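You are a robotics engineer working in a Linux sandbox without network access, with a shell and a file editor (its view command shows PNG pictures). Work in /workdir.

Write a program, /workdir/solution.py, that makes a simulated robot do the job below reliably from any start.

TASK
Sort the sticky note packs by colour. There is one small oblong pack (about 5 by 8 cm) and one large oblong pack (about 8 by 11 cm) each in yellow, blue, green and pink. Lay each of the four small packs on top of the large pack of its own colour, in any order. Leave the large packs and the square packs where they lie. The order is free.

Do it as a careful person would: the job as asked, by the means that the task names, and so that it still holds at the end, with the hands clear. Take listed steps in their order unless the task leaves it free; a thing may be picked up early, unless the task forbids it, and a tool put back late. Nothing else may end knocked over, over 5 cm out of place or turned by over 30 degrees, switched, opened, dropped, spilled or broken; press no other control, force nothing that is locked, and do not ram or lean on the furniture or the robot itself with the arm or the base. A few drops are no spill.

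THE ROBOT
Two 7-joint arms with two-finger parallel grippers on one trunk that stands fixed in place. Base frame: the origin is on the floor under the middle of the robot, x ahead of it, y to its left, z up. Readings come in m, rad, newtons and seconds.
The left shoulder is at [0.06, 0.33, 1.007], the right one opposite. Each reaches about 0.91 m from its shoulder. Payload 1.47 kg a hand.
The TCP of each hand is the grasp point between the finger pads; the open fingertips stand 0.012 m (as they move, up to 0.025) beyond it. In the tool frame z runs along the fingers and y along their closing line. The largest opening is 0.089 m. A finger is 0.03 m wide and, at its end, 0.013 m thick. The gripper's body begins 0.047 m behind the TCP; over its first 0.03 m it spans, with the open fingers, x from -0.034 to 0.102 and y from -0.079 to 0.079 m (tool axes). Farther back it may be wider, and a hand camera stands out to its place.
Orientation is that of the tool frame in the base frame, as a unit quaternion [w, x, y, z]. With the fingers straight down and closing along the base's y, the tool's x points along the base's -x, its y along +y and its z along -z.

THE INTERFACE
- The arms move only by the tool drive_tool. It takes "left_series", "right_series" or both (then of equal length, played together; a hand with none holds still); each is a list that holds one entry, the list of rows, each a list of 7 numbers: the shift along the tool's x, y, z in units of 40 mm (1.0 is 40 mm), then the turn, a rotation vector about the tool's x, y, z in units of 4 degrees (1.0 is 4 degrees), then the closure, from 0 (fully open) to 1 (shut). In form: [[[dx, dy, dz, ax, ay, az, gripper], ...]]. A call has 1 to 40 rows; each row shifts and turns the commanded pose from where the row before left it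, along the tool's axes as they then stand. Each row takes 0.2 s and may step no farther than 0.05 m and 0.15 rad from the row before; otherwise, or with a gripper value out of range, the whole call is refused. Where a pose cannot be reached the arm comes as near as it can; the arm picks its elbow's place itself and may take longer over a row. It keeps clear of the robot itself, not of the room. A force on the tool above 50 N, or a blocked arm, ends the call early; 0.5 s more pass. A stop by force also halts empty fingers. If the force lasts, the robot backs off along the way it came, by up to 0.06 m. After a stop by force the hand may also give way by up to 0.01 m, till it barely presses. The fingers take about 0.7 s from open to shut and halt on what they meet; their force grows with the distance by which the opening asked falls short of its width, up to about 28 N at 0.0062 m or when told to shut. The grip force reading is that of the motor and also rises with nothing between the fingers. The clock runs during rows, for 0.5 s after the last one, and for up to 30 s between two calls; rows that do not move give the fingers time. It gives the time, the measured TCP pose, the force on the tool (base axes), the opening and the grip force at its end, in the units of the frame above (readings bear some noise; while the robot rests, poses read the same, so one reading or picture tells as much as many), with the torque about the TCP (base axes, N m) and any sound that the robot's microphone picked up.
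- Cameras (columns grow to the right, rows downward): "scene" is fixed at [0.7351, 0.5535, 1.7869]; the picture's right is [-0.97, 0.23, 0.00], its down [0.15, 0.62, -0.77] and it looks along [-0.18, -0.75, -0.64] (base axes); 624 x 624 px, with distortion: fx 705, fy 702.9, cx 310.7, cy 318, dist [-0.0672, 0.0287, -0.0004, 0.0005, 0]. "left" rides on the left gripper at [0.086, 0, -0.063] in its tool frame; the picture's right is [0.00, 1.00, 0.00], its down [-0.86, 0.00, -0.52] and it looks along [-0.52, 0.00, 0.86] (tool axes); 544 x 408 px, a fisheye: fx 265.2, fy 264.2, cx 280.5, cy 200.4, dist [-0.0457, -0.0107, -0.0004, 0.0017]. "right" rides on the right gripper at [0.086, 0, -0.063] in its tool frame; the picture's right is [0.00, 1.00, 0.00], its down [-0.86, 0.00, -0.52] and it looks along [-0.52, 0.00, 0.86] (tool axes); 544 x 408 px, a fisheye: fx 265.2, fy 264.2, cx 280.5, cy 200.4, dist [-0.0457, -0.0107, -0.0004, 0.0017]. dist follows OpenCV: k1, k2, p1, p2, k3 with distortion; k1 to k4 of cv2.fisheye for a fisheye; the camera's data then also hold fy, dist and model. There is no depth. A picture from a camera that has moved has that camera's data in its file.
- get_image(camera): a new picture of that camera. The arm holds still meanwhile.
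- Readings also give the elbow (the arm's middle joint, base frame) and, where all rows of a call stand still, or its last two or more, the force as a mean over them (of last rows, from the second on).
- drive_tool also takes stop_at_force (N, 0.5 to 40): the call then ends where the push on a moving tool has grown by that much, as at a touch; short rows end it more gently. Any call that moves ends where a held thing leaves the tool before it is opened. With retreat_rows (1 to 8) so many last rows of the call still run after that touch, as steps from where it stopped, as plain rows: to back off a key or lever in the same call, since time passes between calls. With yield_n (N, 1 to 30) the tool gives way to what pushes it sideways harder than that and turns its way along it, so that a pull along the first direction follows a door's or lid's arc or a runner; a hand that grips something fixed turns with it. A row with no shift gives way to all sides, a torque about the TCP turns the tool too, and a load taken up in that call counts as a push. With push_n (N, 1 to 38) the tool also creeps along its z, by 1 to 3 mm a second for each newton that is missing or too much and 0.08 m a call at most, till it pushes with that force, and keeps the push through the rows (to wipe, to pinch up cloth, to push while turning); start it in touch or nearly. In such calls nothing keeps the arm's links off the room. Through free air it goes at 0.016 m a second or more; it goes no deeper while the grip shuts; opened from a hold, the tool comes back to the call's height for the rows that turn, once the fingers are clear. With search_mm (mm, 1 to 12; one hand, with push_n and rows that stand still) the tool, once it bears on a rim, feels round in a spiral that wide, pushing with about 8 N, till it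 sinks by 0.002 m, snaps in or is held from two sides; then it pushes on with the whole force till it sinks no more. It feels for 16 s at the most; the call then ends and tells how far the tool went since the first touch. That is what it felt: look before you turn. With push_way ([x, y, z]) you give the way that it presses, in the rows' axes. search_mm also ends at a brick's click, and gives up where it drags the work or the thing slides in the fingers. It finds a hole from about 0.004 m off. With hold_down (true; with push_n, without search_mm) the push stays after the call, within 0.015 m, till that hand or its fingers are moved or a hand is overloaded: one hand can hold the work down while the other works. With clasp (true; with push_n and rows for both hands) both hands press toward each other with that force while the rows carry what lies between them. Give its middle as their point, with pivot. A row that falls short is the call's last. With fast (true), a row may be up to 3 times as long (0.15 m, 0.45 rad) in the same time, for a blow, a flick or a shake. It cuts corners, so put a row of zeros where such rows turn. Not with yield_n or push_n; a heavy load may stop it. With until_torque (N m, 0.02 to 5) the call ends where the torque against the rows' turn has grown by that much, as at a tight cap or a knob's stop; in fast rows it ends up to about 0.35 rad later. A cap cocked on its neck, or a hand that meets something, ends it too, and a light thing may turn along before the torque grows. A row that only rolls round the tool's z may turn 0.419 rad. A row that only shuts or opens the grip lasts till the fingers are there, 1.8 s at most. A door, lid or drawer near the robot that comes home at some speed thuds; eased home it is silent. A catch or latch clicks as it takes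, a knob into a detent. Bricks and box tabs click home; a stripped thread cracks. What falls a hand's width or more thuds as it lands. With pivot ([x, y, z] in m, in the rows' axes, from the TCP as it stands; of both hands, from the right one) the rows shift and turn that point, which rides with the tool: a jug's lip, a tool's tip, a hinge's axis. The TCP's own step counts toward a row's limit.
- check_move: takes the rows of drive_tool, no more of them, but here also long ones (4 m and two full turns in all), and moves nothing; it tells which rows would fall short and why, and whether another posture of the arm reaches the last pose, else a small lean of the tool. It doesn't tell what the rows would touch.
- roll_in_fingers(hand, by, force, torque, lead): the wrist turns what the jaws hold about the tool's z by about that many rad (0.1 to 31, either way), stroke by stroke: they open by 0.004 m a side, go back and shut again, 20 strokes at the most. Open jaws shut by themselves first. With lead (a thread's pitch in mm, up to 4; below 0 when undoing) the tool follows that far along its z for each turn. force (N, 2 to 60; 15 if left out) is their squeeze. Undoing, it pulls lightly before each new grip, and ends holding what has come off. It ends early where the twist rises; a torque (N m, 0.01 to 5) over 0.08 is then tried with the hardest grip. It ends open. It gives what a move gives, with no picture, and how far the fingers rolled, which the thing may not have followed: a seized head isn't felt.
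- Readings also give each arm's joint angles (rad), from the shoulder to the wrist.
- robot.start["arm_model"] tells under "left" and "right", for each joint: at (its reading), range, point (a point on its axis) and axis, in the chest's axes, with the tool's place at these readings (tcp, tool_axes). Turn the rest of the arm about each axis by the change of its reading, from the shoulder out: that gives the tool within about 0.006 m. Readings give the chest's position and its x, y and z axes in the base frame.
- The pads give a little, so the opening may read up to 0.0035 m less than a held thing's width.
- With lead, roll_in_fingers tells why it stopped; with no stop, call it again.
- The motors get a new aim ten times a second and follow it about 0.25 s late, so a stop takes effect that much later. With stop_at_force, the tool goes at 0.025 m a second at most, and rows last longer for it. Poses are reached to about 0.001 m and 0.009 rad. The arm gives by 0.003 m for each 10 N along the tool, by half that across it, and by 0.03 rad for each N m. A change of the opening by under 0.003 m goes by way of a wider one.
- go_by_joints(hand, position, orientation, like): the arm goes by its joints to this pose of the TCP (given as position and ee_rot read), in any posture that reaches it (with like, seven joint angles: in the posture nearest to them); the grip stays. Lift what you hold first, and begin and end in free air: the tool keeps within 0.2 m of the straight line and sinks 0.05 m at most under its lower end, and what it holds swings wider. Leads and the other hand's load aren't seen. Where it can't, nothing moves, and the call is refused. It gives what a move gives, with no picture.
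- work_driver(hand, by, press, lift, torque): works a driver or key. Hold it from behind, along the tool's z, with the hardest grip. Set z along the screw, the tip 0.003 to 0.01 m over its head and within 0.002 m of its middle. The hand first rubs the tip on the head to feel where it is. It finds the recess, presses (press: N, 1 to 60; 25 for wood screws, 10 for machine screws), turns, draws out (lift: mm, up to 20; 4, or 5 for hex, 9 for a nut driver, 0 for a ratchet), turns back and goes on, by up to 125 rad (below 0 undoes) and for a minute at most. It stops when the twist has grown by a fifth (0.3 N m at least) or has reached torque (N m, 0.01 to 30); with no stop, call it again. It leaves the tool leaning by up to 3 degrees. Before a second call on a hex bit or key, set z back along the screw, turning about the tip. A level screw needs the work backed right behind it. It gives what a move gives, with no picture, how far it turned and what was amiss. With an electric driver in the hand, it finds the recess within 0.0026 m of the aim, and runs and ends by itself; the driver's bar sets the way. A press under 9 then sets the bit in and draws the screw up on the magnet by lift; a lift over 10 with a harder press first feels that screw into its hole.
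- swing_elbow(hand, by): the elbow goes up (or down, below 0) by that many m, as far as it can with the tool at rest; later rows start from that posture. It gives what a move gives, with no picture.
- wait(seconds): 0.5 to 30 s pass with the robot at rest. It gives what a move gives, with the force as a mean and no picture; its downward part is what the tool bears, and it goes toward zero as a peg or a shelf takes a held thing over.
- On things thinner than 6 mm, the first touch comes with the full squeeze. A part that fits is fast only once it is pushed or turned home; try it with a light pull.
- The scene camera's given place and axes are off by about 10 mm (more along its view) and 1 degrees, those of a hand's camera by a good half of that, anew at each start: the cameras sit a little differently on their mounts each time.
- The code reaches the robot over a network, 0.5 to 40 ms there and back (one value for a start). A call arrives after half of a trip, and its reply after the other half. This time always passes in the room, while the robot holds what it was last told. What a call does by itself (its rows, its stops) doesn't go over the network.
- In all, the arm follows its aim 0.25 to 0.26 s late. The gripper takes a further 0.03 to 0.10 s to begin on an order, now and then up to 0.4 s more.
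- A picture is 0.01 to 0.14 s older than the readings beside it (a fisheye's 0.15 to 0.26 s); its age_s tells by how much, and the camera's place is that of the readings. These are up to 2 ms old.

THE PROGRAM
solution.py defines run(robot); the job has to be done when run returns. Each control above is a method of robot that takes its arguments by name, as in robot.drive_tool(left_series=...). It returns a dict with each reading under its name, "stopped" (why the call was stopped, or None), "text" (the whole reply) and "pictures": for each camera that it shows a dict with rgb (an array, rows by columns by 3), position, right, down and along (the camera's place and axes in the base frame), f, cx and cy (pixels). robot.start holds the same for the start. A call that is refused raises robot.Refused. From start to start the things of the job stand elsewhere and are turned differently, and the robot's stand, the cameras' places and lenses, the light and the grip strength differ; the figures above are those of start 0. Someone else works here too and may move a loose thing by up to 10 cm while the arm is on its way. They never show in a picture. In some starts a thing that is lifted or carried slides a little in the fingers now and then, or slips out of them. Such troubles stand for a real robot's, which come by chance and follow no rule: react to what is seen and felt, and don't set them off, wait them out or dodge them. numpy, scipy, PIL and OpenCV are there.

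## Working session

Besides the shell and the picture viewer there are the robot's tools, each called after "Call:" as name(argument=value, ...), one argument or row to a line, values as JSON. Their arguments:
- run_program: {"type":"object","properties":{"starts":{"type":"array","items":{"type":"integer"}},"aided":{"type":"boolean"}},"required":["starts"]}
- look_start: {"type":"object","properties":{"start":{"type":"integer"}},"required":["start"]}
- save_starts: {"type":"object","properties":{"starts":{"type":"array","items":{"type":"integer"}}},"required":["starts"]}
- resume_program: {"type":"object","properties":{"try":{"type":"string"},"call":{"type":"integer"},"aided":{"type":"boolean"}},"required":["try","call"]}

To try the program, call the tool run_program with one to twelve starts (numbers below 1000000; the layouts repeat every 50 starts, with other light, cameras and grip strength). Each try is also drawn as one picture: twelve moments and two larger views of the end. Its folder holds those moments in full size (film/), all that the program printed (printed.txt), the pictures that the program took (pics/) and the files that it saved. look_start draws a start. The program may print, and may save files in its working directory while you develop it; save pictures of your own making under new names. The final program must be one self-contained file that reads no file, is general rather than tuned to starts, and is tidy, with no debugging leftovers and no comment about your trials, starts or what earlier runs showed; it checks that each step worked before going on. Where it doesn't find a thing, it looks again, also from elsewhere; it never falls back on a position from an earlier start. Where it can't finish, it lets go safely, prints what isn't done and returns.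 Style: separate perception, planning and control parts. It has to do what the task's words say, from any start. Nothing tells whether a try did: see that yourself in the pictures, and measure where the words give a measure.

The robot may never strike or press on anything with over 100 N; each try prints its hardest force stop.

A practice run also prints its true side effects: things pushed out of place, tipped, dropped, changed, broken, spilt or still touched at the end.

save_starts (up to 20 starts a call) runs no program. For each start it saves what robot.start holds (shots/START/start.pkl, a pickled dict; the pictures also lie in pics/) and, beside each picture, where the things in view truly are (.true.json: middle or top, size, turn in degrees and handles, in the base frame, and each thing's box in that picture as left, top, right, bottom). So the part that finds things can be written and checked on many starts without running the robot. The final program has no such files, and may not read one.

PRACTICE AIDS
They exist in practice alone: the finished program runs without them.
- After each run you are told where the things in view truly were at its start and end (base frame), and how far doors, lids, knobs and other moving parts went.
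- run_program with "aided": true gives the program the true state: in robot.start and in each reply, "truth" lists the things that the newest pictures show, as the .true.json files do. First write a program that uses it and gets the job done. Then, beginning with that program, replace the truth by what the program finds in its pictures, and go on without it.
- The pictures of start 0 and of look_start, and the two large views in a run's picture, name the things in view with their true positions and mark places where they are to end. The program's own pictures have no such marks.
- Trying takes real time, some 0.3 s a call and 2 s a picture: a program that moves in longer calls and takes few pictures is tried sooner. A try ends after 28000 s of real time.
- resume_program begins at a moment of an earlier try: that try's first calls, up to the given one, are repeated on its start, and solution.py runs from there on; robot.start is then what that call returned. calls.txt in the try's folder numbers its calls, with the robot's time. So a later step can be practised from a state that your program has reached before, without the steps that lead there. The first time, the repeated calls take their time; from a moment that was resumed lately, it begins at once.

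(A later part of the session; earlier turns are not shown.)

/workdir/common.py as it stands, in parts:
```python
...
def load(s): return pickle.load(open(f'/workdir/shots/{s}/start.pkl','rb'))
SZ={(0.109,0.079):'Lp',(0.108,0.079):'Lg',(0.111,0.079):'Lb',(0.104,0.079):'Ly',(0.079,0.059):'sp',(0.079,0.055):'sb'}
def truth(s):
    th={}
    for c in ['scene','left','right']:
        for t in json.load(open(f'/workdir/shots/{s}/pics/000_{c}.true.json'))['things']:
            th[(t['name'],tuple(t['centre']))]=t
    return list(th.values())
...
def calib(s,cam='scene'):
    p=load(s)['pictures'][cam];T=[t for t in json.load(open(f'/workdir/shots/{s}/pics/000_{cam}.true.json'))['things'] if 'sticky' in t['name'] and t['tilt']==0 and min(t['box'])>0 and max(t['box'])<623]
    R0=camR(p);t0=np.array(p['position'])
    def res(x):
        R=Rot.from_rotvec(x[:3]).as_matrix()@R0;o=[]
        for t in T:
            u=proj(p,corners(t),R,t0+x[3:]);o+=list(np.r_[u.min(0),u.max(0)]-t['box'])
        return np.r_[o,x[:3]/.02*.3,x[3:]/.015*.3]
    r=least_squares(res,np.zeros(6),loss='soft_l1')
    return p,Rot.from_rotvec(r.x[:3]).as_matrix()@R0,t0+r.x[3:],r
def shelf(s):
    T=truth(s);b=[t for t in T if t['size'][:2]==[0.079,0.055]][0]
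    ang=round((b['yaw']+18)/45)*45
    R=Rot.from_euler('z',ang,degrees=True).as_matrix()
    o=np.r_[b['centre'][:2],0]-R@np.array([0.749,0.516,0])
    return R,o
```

Call:
run_program(
  starts=[1,3,9,18],
  aided=true,
)

```text
start 1: the program ran to its end; ended at 82 s after 63 calls; force stops 0; side effects: none; picture: runs/006_start1/film.png
truly, at the start (base frame, m): small sticky note pack middle [0.434, 0.595, 0.925], turned 20.0 degrees; large sticky note pack middle [0.737, 0.393, 0.925], turned -84.0 degrees; small sticky note pack middle [0.749, 0.516, 0.933], turned -18.0 degrees; large sticky note pack middle [0.738, 0.272, 0.925], turned -86.0 degrees; small sticky note pack middle [0.707, 0.662, 0.925], turned -19.0 degrees; large sticky note pack middle [0.736, 0.138, 0.925], turned -93.0 degrees; small sticky note pack middle [0.275, 0.687, 0.925], turned -83.0 degrees; large sticky note pack middle [0.732, 0.019, 0.925], turned -94.0 degrees; square sticky note pack middle [0.565, 0.149, 0.925], turned -94.0 degrees; square sticky note pack middle [0.635, 0.019, 0.925], turned -93.0 degrees; face mask pouch middle [0.586, -0.188, 1.003], turned -94.0 degrees; face mask pouch middle [0.637, -0.171, 0.998], turned -92.0 degrees; square sticky note pack middle [0.633, 0.267, 0.925], turned -81.0 degrees; face mask pouch middle [0.676, -0.178, 0.996], turned -93.0 degrees; square sticky note pack middle [0.438, 0.709, 0.925], turned -73.0 degrees; face mask pouch middle [0.592, -0.296, 1.001], turned -98.0 degrees
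truly, at the end (base frame, m): small sticky note pack middle [0.432, 0.598, 0.925], turned 40.0 degrees; large sticky note pack middle [0.737, 0.393, 0.925], turned -84.0 degrees; small sticky note pack middle [0.749, 0.516, 0.933], turned -18.0 degrees; large sticky note pack middle [0.738, 0.272, 0.925], turned -86.0 degrees; small sticky note pack middle [0.707, 0.662, 0.925], turned -19.0 degrees; large sticky note pack middle [0.736, 0.138, 0.925], turned -93.0 degrees; small sticky note pack middle [0.275, 0.687, 0.925], turned -83.0 degrees; large sticky note pack middle [0.732, 0.019, 0.925], turned -94.0 degrees; square sticky note pack middle [0.438, 0.709, 0.925], turned -73.0 degrees; square sticky note pack middle [0.419, 0.832, 0.925], turned -111.0 degrees; square sticky note pack middle [0.565, 0.149, 0.925], turned -94.0 degrees; square sticky note pack middle [0.691, 0.55, 0.925], turned -105.0 degrees; square sticky note pack middle [0.635, 0.019, 0.925], turned -93.0 degrees; lid middle [0.57, 0.57, 0.72], turned -90.0 degrees; lid middle [0.57, 0.64, 0.72], turned -80.0 degrees; face mask pouch middle [0.586, -0.188, 1.003], turned -94.0 degrees
   in hand [-13.   0.  20.] 0 0.0542
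   LOST leg 2 6.199999999999999 stopped in row 9 (left hand): the held thing left the tool; the commanded pose is now the measured one
40 1.0 0.0542 lost
   in hand [-1.  0. 20.] 0 0.0541
   LOST leg 2 5.299999999999997 stopped in row 9 (left hand): the held thing left the tool; the commanded pose is now the measured one
0 1.0 0.0541 lost
   in hand [-12.   0.  19.] 0 0.054
   LOST leg 1 3.200000000000003 stopped in row 8 (left hand): the held thing left the tool; the commanded pose is now the measured one
40 0.6 0.054 lost
   in hand [-1. -0. 19.] 0 0.054
   in hand [-2. -0. 57.] 1 0.054
   LOST leg 3 5.800000000000004 stopped in row 4 (left hand): the held thing left the tool; the commanded pose is now the measured one
0 0.6 0.054 lost
   in hand [-14.   0.  20.] 0 0.0541
   in hand [-13.   0.  20.] 0 0.0541
   in hand [-12.  -0.  20.] 0 0.0541
45 1.0 0.0541 kept

start 3: the program ran to its end; ended at 131 s after 86 calls; force stops 0; side effects: none; picture: runs/006_start3/film.png
truly, at the start (base frame, m): small sticky note pack middle [0.385, 0.588, 0.925], turned 11.0 degrees; large sticky note pack middle [0.737, 0.393, 0.925], turned -84.0 degrees; small sticky note pack middle [0.749, 0.516, 0.933], turned -18.0 degrees; large sticky note pack middle [0.738, 0.272, 0.925], turned -86.0 degrees; small sticky note pack middle [0.743, 0.617, 0.925], turned -4.0 degrees; large sticky note pack middle [0.736, 0.138, 0.925], turned -93.0 degrees; small sticky note pack middle [0.243, 0.644, 0.925], turned 124.0 degrees; large sticky note pack middle [0.732, 0.019, 0.925], turned -94.0 degrees; square sticky note pack middle [0.438, 0.709, 0.925], turned -73.0 degrees; square sticky note pack middle [0.565, 0.149, 0.925], turned -94.0 degrees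; square sticky note pack middle [0.419, 0.832, 0.925], turned -111.0 degrees; square sticky note pack middle [0.691, 0.55, 0.925], turned -105.0 degrees; face mask pouch middle [0.586, -0.188, 1.003], turned -94.0 degrees; square sticky note pack middle [0.635, 0.019, 0.925], turned -93.0 degrees; face mask pouch middle [0.637, -0.171, 0.998], turned -92.0 degrees; square sticky note pack middle [0.633, 0.267, 0.925], turned -81.0 degrees
truly, at the end (base frame, m): small sticky note pack middle [0.385, 0.588, 0.925], turned 40.0 degrees; large sticky note pack middle [0.737, 0.393, 0.925], turned -84.0 degrees; small sticky note pack middle [0.749, 0.516, 0.933], turned -18.0 degrees; large sticky note pack middle [0.738, 0.272, 0.925], turned -86.0 degrees; small sticky note pack middle [0.743, 0.617, 0.925], turned -4.0 degrees; large sticky note pack middle [0.736, 0.138, 0.925], turned -93.0 degrees; small sticky note pack middle [0.243, 0.644, 0.925], turned 124.0 degrees; large sticky note pack middle [0.732, 0.019, 0.925], turned -94.0 degrees; square sticky note pack middle [0.438, 0.709, 0.925], turned -73.0 degrees; square sticky note pack middle [0.419, 0.832, 0.925], turned -111.0 degrees; square sticky note pack middle [0.691, 0.55, 0.925], turned -105.0 degrees; lid middle [0.57, 0.57, 0.72], turned -90.0 degrees; lid middle [0.57, 0.64, 0.72], turned -80.0 degrees; lid middle [0.56, 0.485, 0.722], turned -100.0 degrees; square sticky note pack middle [0.565, 0.149, 0.925], turned -94.0 degrees; lid middle [0.57, 0.71, 0.72], turned -70.0 degrees
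   in hand [-13.   0.  19.] 0 0.0541
   in hand [-12.  -0.  19.] 0 0.0541
   in hand [-12.   0.  19.] 0 0.0541
40 1.0 0.0541 kept
   in hand [ 0.  0. 19.] 0 0.0545
   in hand [ 0. -0. 19.] 0 0.0545
   in hand [ 0.  0. 19.] 0 0.0545
0 1.0 0.0545 kept
   in hand [-13.  -0.  20.] 0 0.0542
   in hand [-13.   0.  21.] 0 0.0542
   in hand [-13.   0.  21.] 0 0.0542
40 0.6 0.0542 kept
   in hand [ 0.  0. 19.] 0 0.0539
   in hand [ 0. -0. 19.] 0 0.0539
   in hand [-0. -0. 18.] 0 0.0539
0 0.6 0.0539 kept
   in hand [-11.   0.  20.] 0 0.054
   in hand [-11.  -0.  20.] 0 0.054
   in hand [-11.  -0.  20.] 0 0.054
45 1.0 0.054 kept

start 9: the program ran to its end; ended at 95 s after 69 calls; force stops 0; side effects: none; picture: runs/006_start9/film.png
truly, at the start (base frame, m): small sticky note pack middle [0.398, 0.582, 0.925], turned -61.0 degrees; large sticky note pack middle [0.687, 0.393, 0.925], turned -84.0 degrees; small sticky note pack middle [0.699, 0.516, 0.933], turned -18.0 degrees; large sticky note pack middle [0.688, 0.272, 0.925], turned -86.0 degrees; small sticky note pack middle [0.693, 0.617, 0.925], turned -4.0 degrees; large sticky note pack middle [0.686, 0.138, 0.925], turned -93.0 degrees; small sticky note pack middle [0.234, 0.671, 0.925], turned 82.0 degrees; large sticky note pack middle [0.682, 0.019, 0.925], turned -94.0 degrees; square sticky note pack middle [0.515, 0.149, 0.925], turned -94.0 degrees; square sticky note pack middle [0.585, 0.019, 0.925], turned -93.0 degrees; face mask pouch middle [0.536, -0.188, 1.003], turned -94.0 degrees; face mask pouch middle [0.587, -0.171, 0.998], turned -92.0 degrees; face mask pouch middle [0.626, -0.178, 0.996], turned -93.0 degrees; square sticky note pack middle [0.388, 0.709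, 0.925], turned -73.0 degrees; square sticky note pack middle [0.641, 0.55, 0.925], turned -105.0 degrees; square sticky note pack middle [0.583, 0.267, 0.925], turned -81.0 degrees
truly, at the end (base frame, m): small sticky note pack middle [0.516, 0.565, 0.925], turned -144.0 degrees; large sticky note pack middle [0.687, 0.393, 0.925], turned -84.0 degrees; small sticky note pack middle [0.699, 0.516, 0.933], turned -19.0 degrees; large sticky note pack middle [0.688, 0.272, 0.925], turned -86.0 degrees; small sticky note pack middle [0.693, 0.617, 0.925], turned -4.0 degrees; large sticky note pack middle [0.686, 0.138, 0.925], turned -93.0 degrees; small sticky note pack middle [0.234, 0.671, 0.925], turned 82.0 degrees; large sticky note pack middle [0.682, 0.019, 0.925], turned -94.0 degrees; square sticky note pack middle [0.388, 0.709, 0.925], turned -73.0 degrees; square sticky note pack middle [0.642, 0.551, 0.925], turned -106.0 degrees; square sticky note pack middle [0.515, 0.149, 0.925], turned -94.0 degrees; square sticky note pack middle [0.585, 0.019, 0.925], turned -93.0 degrees; face mask pouch middle [0.536, -0.188, 1.003], turned -94.0 degrees; square sticky note pack middle [0.369, 0.832, 0.925], turned -111.0 degrees; face mask pouch middle [0.587, -0.171, 0.998], turned -92.0 degrees; lid middle [0.52, 0.57, 0.72], turned -90.0 degrees
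   in hand [-13.  -0.  20.] 0 0.054
   in hand [-17.   0.  25.] 4 0.054
   in hand [-18.   0.  24.] 4 0.054
40 1.0 0.054 kept
   in hand [ 0.  0. 18.] 0 0.0538
   in hand [-0.  1. 18.] 0 0.0538
   LOST leg 4 12.0 stopped in row 11 (left hand): the held thing left the tool; the commanded pose is now the measured one
0 1.0 0.0538 lost
   in hand [-11.  -0.  19.] 0 0.0539
   in hand [-29.  23.  56.] 0 0.0359
   LOST leg 3 6.1000000000000085 stopped in row 1 (left hand): the held thing left the tool; the commanded pose is now the measured one
40 0.6 0.0539 lost
   in hand [-0.  0. 19.] 0 0.054
   in hand [-0.  0. 23.] 2 0.054
   LOST leg 3 9.099999999999994 stopped in row 11 (left hand): the held thing left the tool; the commanded pose is now the measured one
0 0.6 0.054 lost
   in hand [-7.  0. 15.] 11 0.0548
   LOST leg 2 4.5 stopped in row 10 (left hand): the held thing left the tool; the commanded pose is now the measured one
45 1.0 0.0548 lost

start 18: the program ran to its end; ended at 117 s after 86 calls; force stops 0; side effects: none; picture: runs/006_start18/film.png
truly, at the start (base frame, m): small sticky note pack middle [0.469, 0.588, 0.925], turned -118.0 degrees; large sticky note pack middle [0.737, 0.394, 0.925], turned -84.0 degrees; small sticky note pack middle [0.749, 0.516, 0.933], turned -18.0 degrees; large sticky note pack middle [0.738, 0.272, 0.925], turned -85.0 degrees; small sticky note pack middle [0.716, 0.648, 0.925], turned 178.0 degrees; large sticky note pack middle [0.736, 0.138, 0.925], turned -93.0 degrees; small sticky note pack middle [0.32, 0.676, 0.925], turned -85.0 degrees; large sticky note pack middle [0.732, 0.019, 0.925], turned -94.0 degrees; face mask pouch middle [0.586, -0.188, 1.003], turned -94.0 degrees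; square sticky note pack middle [0.565, 0.149, 0.925], turned -94.0 degrees; square sticky note pack middle [0.635, 0.019, 0.925], turned -93.0 degrees; face mask pouch middle [0.637, -0.171, 0.998], turned -92.0 degrees; square sticky note pack middle [0.437, 0.709, 0.925], turned -73.0 degrees; face mask pouch middle [0.676, -0.178, 0.996], turned -93.0 degrees; face mask pouch middle [0.593, -0.296, 1.001], turned -98.0 degrees; square sticky note pack middle [0.633, 0.267, 0.925], turned -81.0 degrees
truly, at the end (base frame, m): small sticky note pack middle [0.47, 0.589, 0.925], turned -139.0 degrees; large sticky note pack middle [0.737, 0.394, 0.925], turned -84.0 degrees; small sticky note pack middle [0.749, 0.516, 0.933], turned -18.0 degrees; large sticky note pack middle [0.738, 0.272, 0.925], turned -85.0 degrees; small sticky note pack middle [0.716, 0.648, 0.925], turned 178.0 degrees; large sticky note pack middle [0.736, 0.138, 0.925], turned -93.0 degrees; small sticky note pack middle [0.32, 0.676, 0.925], turned -85.0 degrees; large sticky note pack middle [0.732, 0.019, 0.925], turned -94.0 degrees; square sticky note pack middle [0.437, 0.709, 0.925], turned -73.0 degrees; square sticky note pack middle [0.691, 0.55, 0.925], turned -105.0 degrees; square sticky note pack middle [0.419, 0.832, 0.925], turned -111.0 degrees; lid middle [0.57, 0.57, 0.72], turned -90.0 degrees; lid middle [0.57, 0.64, 0.72], turned -80.0 degrees; face mask pouch middle [0.586, -0.188, 1.003], turned -94.0 degrees; square sticky note pack middle [0.565, 0.149, 0.925], turned -94.0 degrees; lid middle [0.56, 0.485, 0.722], turned -100.0 degrees
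   in hand [-14.   0.  20.] 0 0.0542
   in hand [-13.   0.  20.] 0 0.0542
   in hand [-13.  -0.  19.] 0 0.0542
40 1.0 0.0542 kept
   in hand [ 1. -0. 19.] 0 0.0541
   in hand [ 1. -0. 18.] 0 0.0541
   in hand [ 1. -0. 19.] 0 0.0541
0 1.0 0.0541 kept
   in hand [-12.   0.  20.] 0 0.054
   in hand [-13.  -0.  20.] 0 0.054
   in hand [-13.   0.  20.] 0 0.054
40 0.6 0.054 kept
   in hand [ 1.  0. 20.] 0 0.0541
   in hand [ 1.  0. 19.] 0 0.0541
   in hand [ 1. -0. 19.] 0 0.0541
0 0.6 0.0541 kept
   in hand [-12.   0.  19.] 0 0.054
   in hand [-11.  -0.  19.] 0 0.054
   in hand [-12.  -1.  20.] 0 0.054
45 1.0 0.054 kept
```

```bash
cd /workdir; cat >> common.py <<'E'
SQ={(.565,.149):'green',(.633,.267):'blue',(.635,.019):'pink',(.438,.709):'green',(.419,.832):'pink',(.691,.55):'yellow',(.428,.959):'blue',(.55,.9):'yellow'}
def labelled(s,T=None):
    R,o=shelf(s);out=[]
    for t in (T or truth(s)):
        if 'sticky' not in t['name']: continue
        t=dict(t);k=t['name'].split()[0];p=R.T@(np.array(t['centre'])-o);t['kind']=k;t['shelf']=p
        n=SZ.get(tuple(t['size'][:2]))
        if k=='square': t['colour']=SQ[min(SQ,key=lambda q:np.hypot(q[0]-p[0],q[1]-p[1]))]
        elif n: t['colour']={'p':'pink','g':'green','b':'blue','y':'yellow'}[n[1]]
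        else: t['colour']='green' if p[0]>.62 else 'yellow'
        out.append(t)
    return out
E
python3 - <<'E'
from common import *
import matplotlib
E
python3 - <<'E'
from common import *
W=720;im=np.full((520,2*W,3),255,np.uint8)
col={'yellow':(0,180,200),'green':(0,160,0),'blue':(255,0,0),'pink':(200,0,255)}
st={}
for s in range(30):
    for cam in ['scene','left','right']:
        p=load(s)['pictures'][cam];hsv=cv2.cvtColor(p['rgb'].astype(np.float32)/255,cv2.COLOR_RGB2HSV)
        for t in labelled(s,json.load(open(f'shots/{s}/pics/000_{cam}.true.json'))['things']):
            b=t['box']
            if (b[2]-b[0])<14 or (b[3]-b[1])<14: continue
            cx,cy=(b[0]+b[2])//2,(b[1]+b[3])//2
            h,sa,v=np.median(hsv[cy-2:cy+3,cx-2:cx+3].reshape(-1,3),0)
            h=(h+60)%360-60
            if v<.25 or sa<.03: continue
            st.setdefault(t['colour'],[]).append((h,sa,v))
            cv2.circle(im,(int((h+60)*2),int(510-500*sa)),2,col[t['colour']],-1)
            cv2.circle(im,(W+int(v*700),int(510-500*sa)),2,col[t['colour']],-1)
for h in range(-60,300,30): cv2.putText(im,str(h),((h+60)*2,515),0,.4,(0,0,0)); cv2.line(im,((h+60)*2,0),((h+60)*2,500),(220,220,220))
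cv2.imwrite('view/z.png',im)
for c,a in st.items(): print(c,len(a),np.percentile(a,[1,5,50,95,99],axis=0).T.round(2).tolist())
E
```

```text
Traceback (most recent call last):
  File "<stdin>", line 2, in <module>
ModuleNotFoundError: No module named 'matplotlib'
Traceback (most recent call last):
  File "<stdin>", line 9, in <module>
KeyError: 'box'
```

View /workdir/view/z.png

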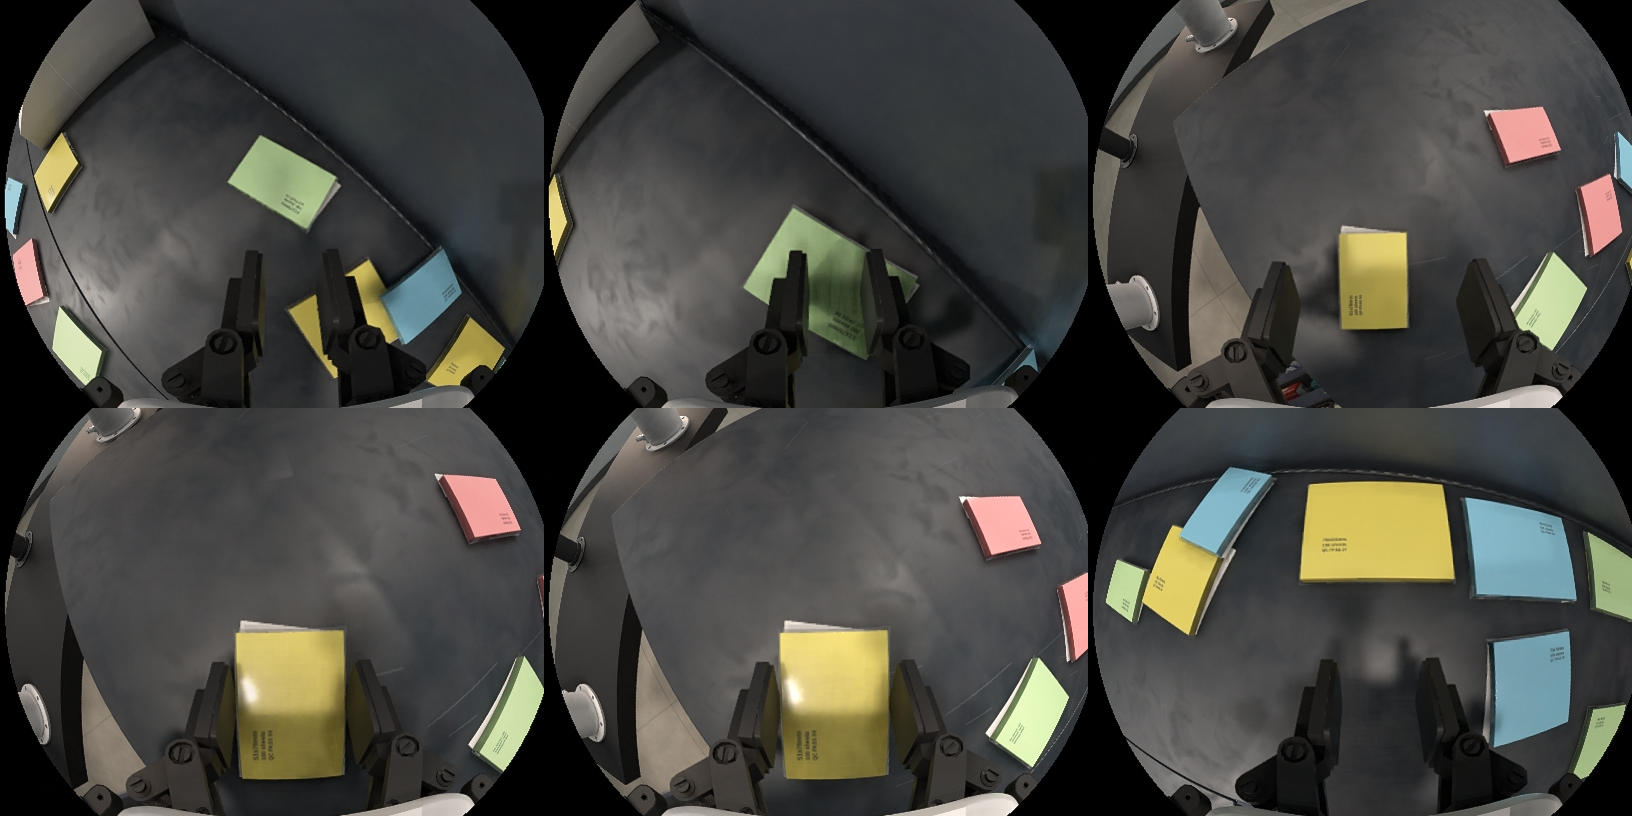

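```bash
cd /workdir; sed -i 's/for t in (T or truth(s)):/for t in (truth(s) if T is None else T):/' common.py; python3 - <<'E'
from common import *
W=720;im=np.full((520,2*W,3),255,np.uint8)
col={'yellow':(0,180,200),'green':(0,160,0),'blue':(255,0,0),'pink':(200,0,255)}
st={}
for s in range(30):
    for cam in ['scene','left','right']:
        p=load(s)['pictures'][cam];hsv=cv2.cvtColor(p['rgb'].astype(np.float32)/255,cv2.COLOR_RGB2HSV)
        for t in labelled(s,json.load(open(f'shots/{s}/pics/000_{cam}.true.json'))['things']):
            b=t.get('box')
            if not b or (b[2]-b[0])<14 or (b[3]-b[1])<14: continue
            cx,cy=(b[0]+b[2])//2,(b[1]+b[3])//2
            h,sa,v=np.median(hsv[cy-2:cy+3,cx-2:cx+3].reshape(-1,3),0)
            h=(h+60)%360-60
            if v<.25 or sa<.03: continue
            st.setdefault(t['colour'],[]).append((h,sa,v))
            cv2.circle(im,(int((h+60)*2),int(510-500*sa)),2,col[t['colour']],-1)
            cv2.circle(im,(W+int(v*700),int(510-500*sa)),2,col[t['colour']],-1)
for h in range(-60,300,30): cv2.putText(im,str(h),((h+60)*2,515),0,.4,(0,0,0)); cv2.line(im,((h+60)*2,0),((h+60)*2,500),(220,220,220))
cv2.imwrite('view/z.png',im)
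for c,a in st.items(): print(c,len(a),np.percentile(a,[1,5,50,95,99],axis=0).T.round(2).tolist())
E
```

```text
numpy/_core/fromnumeric.py:3860: RuntimeWarning: Mean of empty slice.
  return _methods._mean(a, axis=axis, dtype=dtype,
numpy/_core/_methods.py:136: RuntimeWarning: invalid value encountered in divide
  ret = um.true_divide(
Traceback (most recent call last):
  File "<stdin>", line 16, in <module>
ValueError: cannot convert float NaN to integer
```

View /workdir/view/z.png

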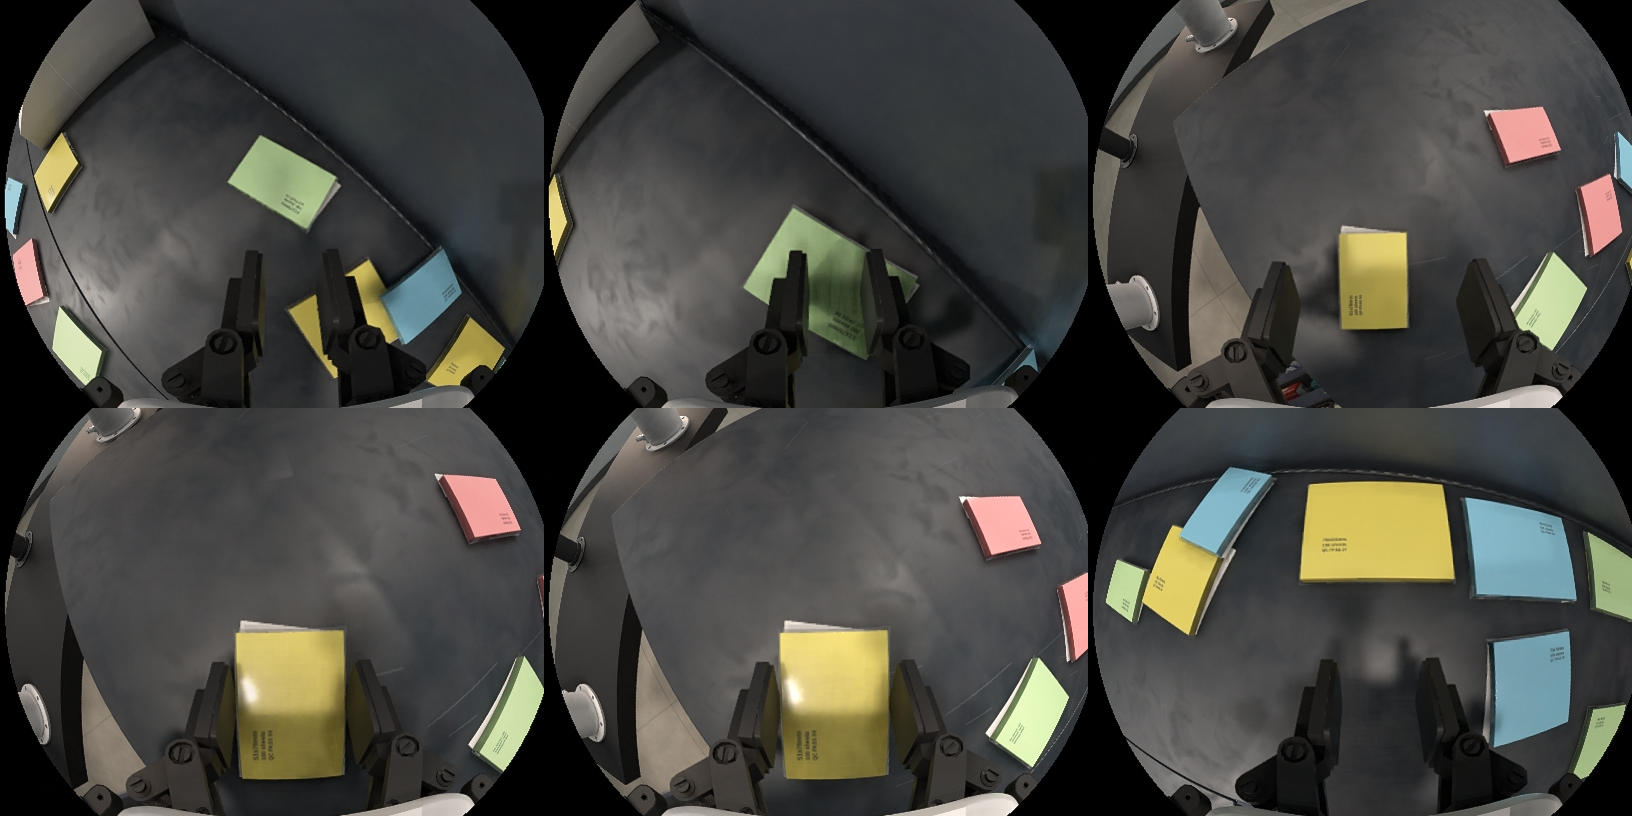

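```bash
cd /workdir; cat > colstat.py <<'E'
from common import *
W=720;im=np.full((520,2*W,3),255,np.uint8)
col={'yellow':(0,180,200),'green':(0,160,0),'blue':(255,0,0),'pink':(200,0,255)}
st={}
for s in range(30):
    for cam in ['scene','left','right']:
        p=load(s)['pictures'][cam];hsv=cv2.cvtColor(p['rgb'].astype(np.float32)/255,cv2.COLOR_RGB2HSV)
        for t in labelled(s,json.load(open(f'shots/{s}/pics/000_{cam}.true.json'))['things']):
            b=t.get('box')
            if not b or (b[2]-b[0])<14 or (b[3]-b[1])<14: continue
            cx,cy=(b[0]+b[2])//2,(b[1]+b[3])//2
            if not(3<cx<hsv.shape[1]-3 and 3<cy<hsv.shape[0]-3): continue
            h,sa,v=np.median(hsv[cy-2:cy+3,cx-2:cx+3].reshape(-1,3),0)
            h=(h+60)%360-60
            if v<.25 or sa<.03: continue
            st.setdefault(t['colour'],[]).append((h,sa,v))
            cv2.circle(im,(int((h+60)*2),int(510-500*sa)),2,col[t['colour']],-1)
            cv2.circle(im,(W+int(v*700),int(510-500*sa)),2,col[t['colour']],-1)
for h in range(-60,300,30): cv2.putText(im,str(h),((h+60)*2,515),0,.4,(0,0,0)); cv2.line(im,((h+60)*2,0),((h+60)*2,500),(220,220,220))
cv2.imwrite('view/z.png',im)
for c,a in st.items(): print(c,len(a),np.percentile(a,[1,5,50,95,99],axis=0).T.round(2).tolist())
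E
python3 colstat.py
```

```text
yellow 197 [[46.11, 49.69, 53.49, 58.99, 60.66], [0.39, 0.44, 0.53, 0.59, 0.6], [0.58, 0.67, 0.82, 0.99, 1.0]]
blue 206 [[183.68, 190.36, 196.65, 201.9, 203.55], [0.24, 0.32, 0.38, 0.45, 0.46], [0.56, 0.61, 0.75, 0.92, 1.0]]
green 282 [[65.98, 78.69, 92.73, 113.32, 116.3], [0.11, 0.19, 0.26, 0.31, 0.33], [0.52, 0.58, 0.74, 0.99, 1.0]]
pink 227 [[-13.3, -7.82, 0.71, 5.0, 9.44], [0.13, 0.2, 0.38, 0.44, 0.47], [0.6, 0.67, 0.84, 1.0, 1.0]]
```

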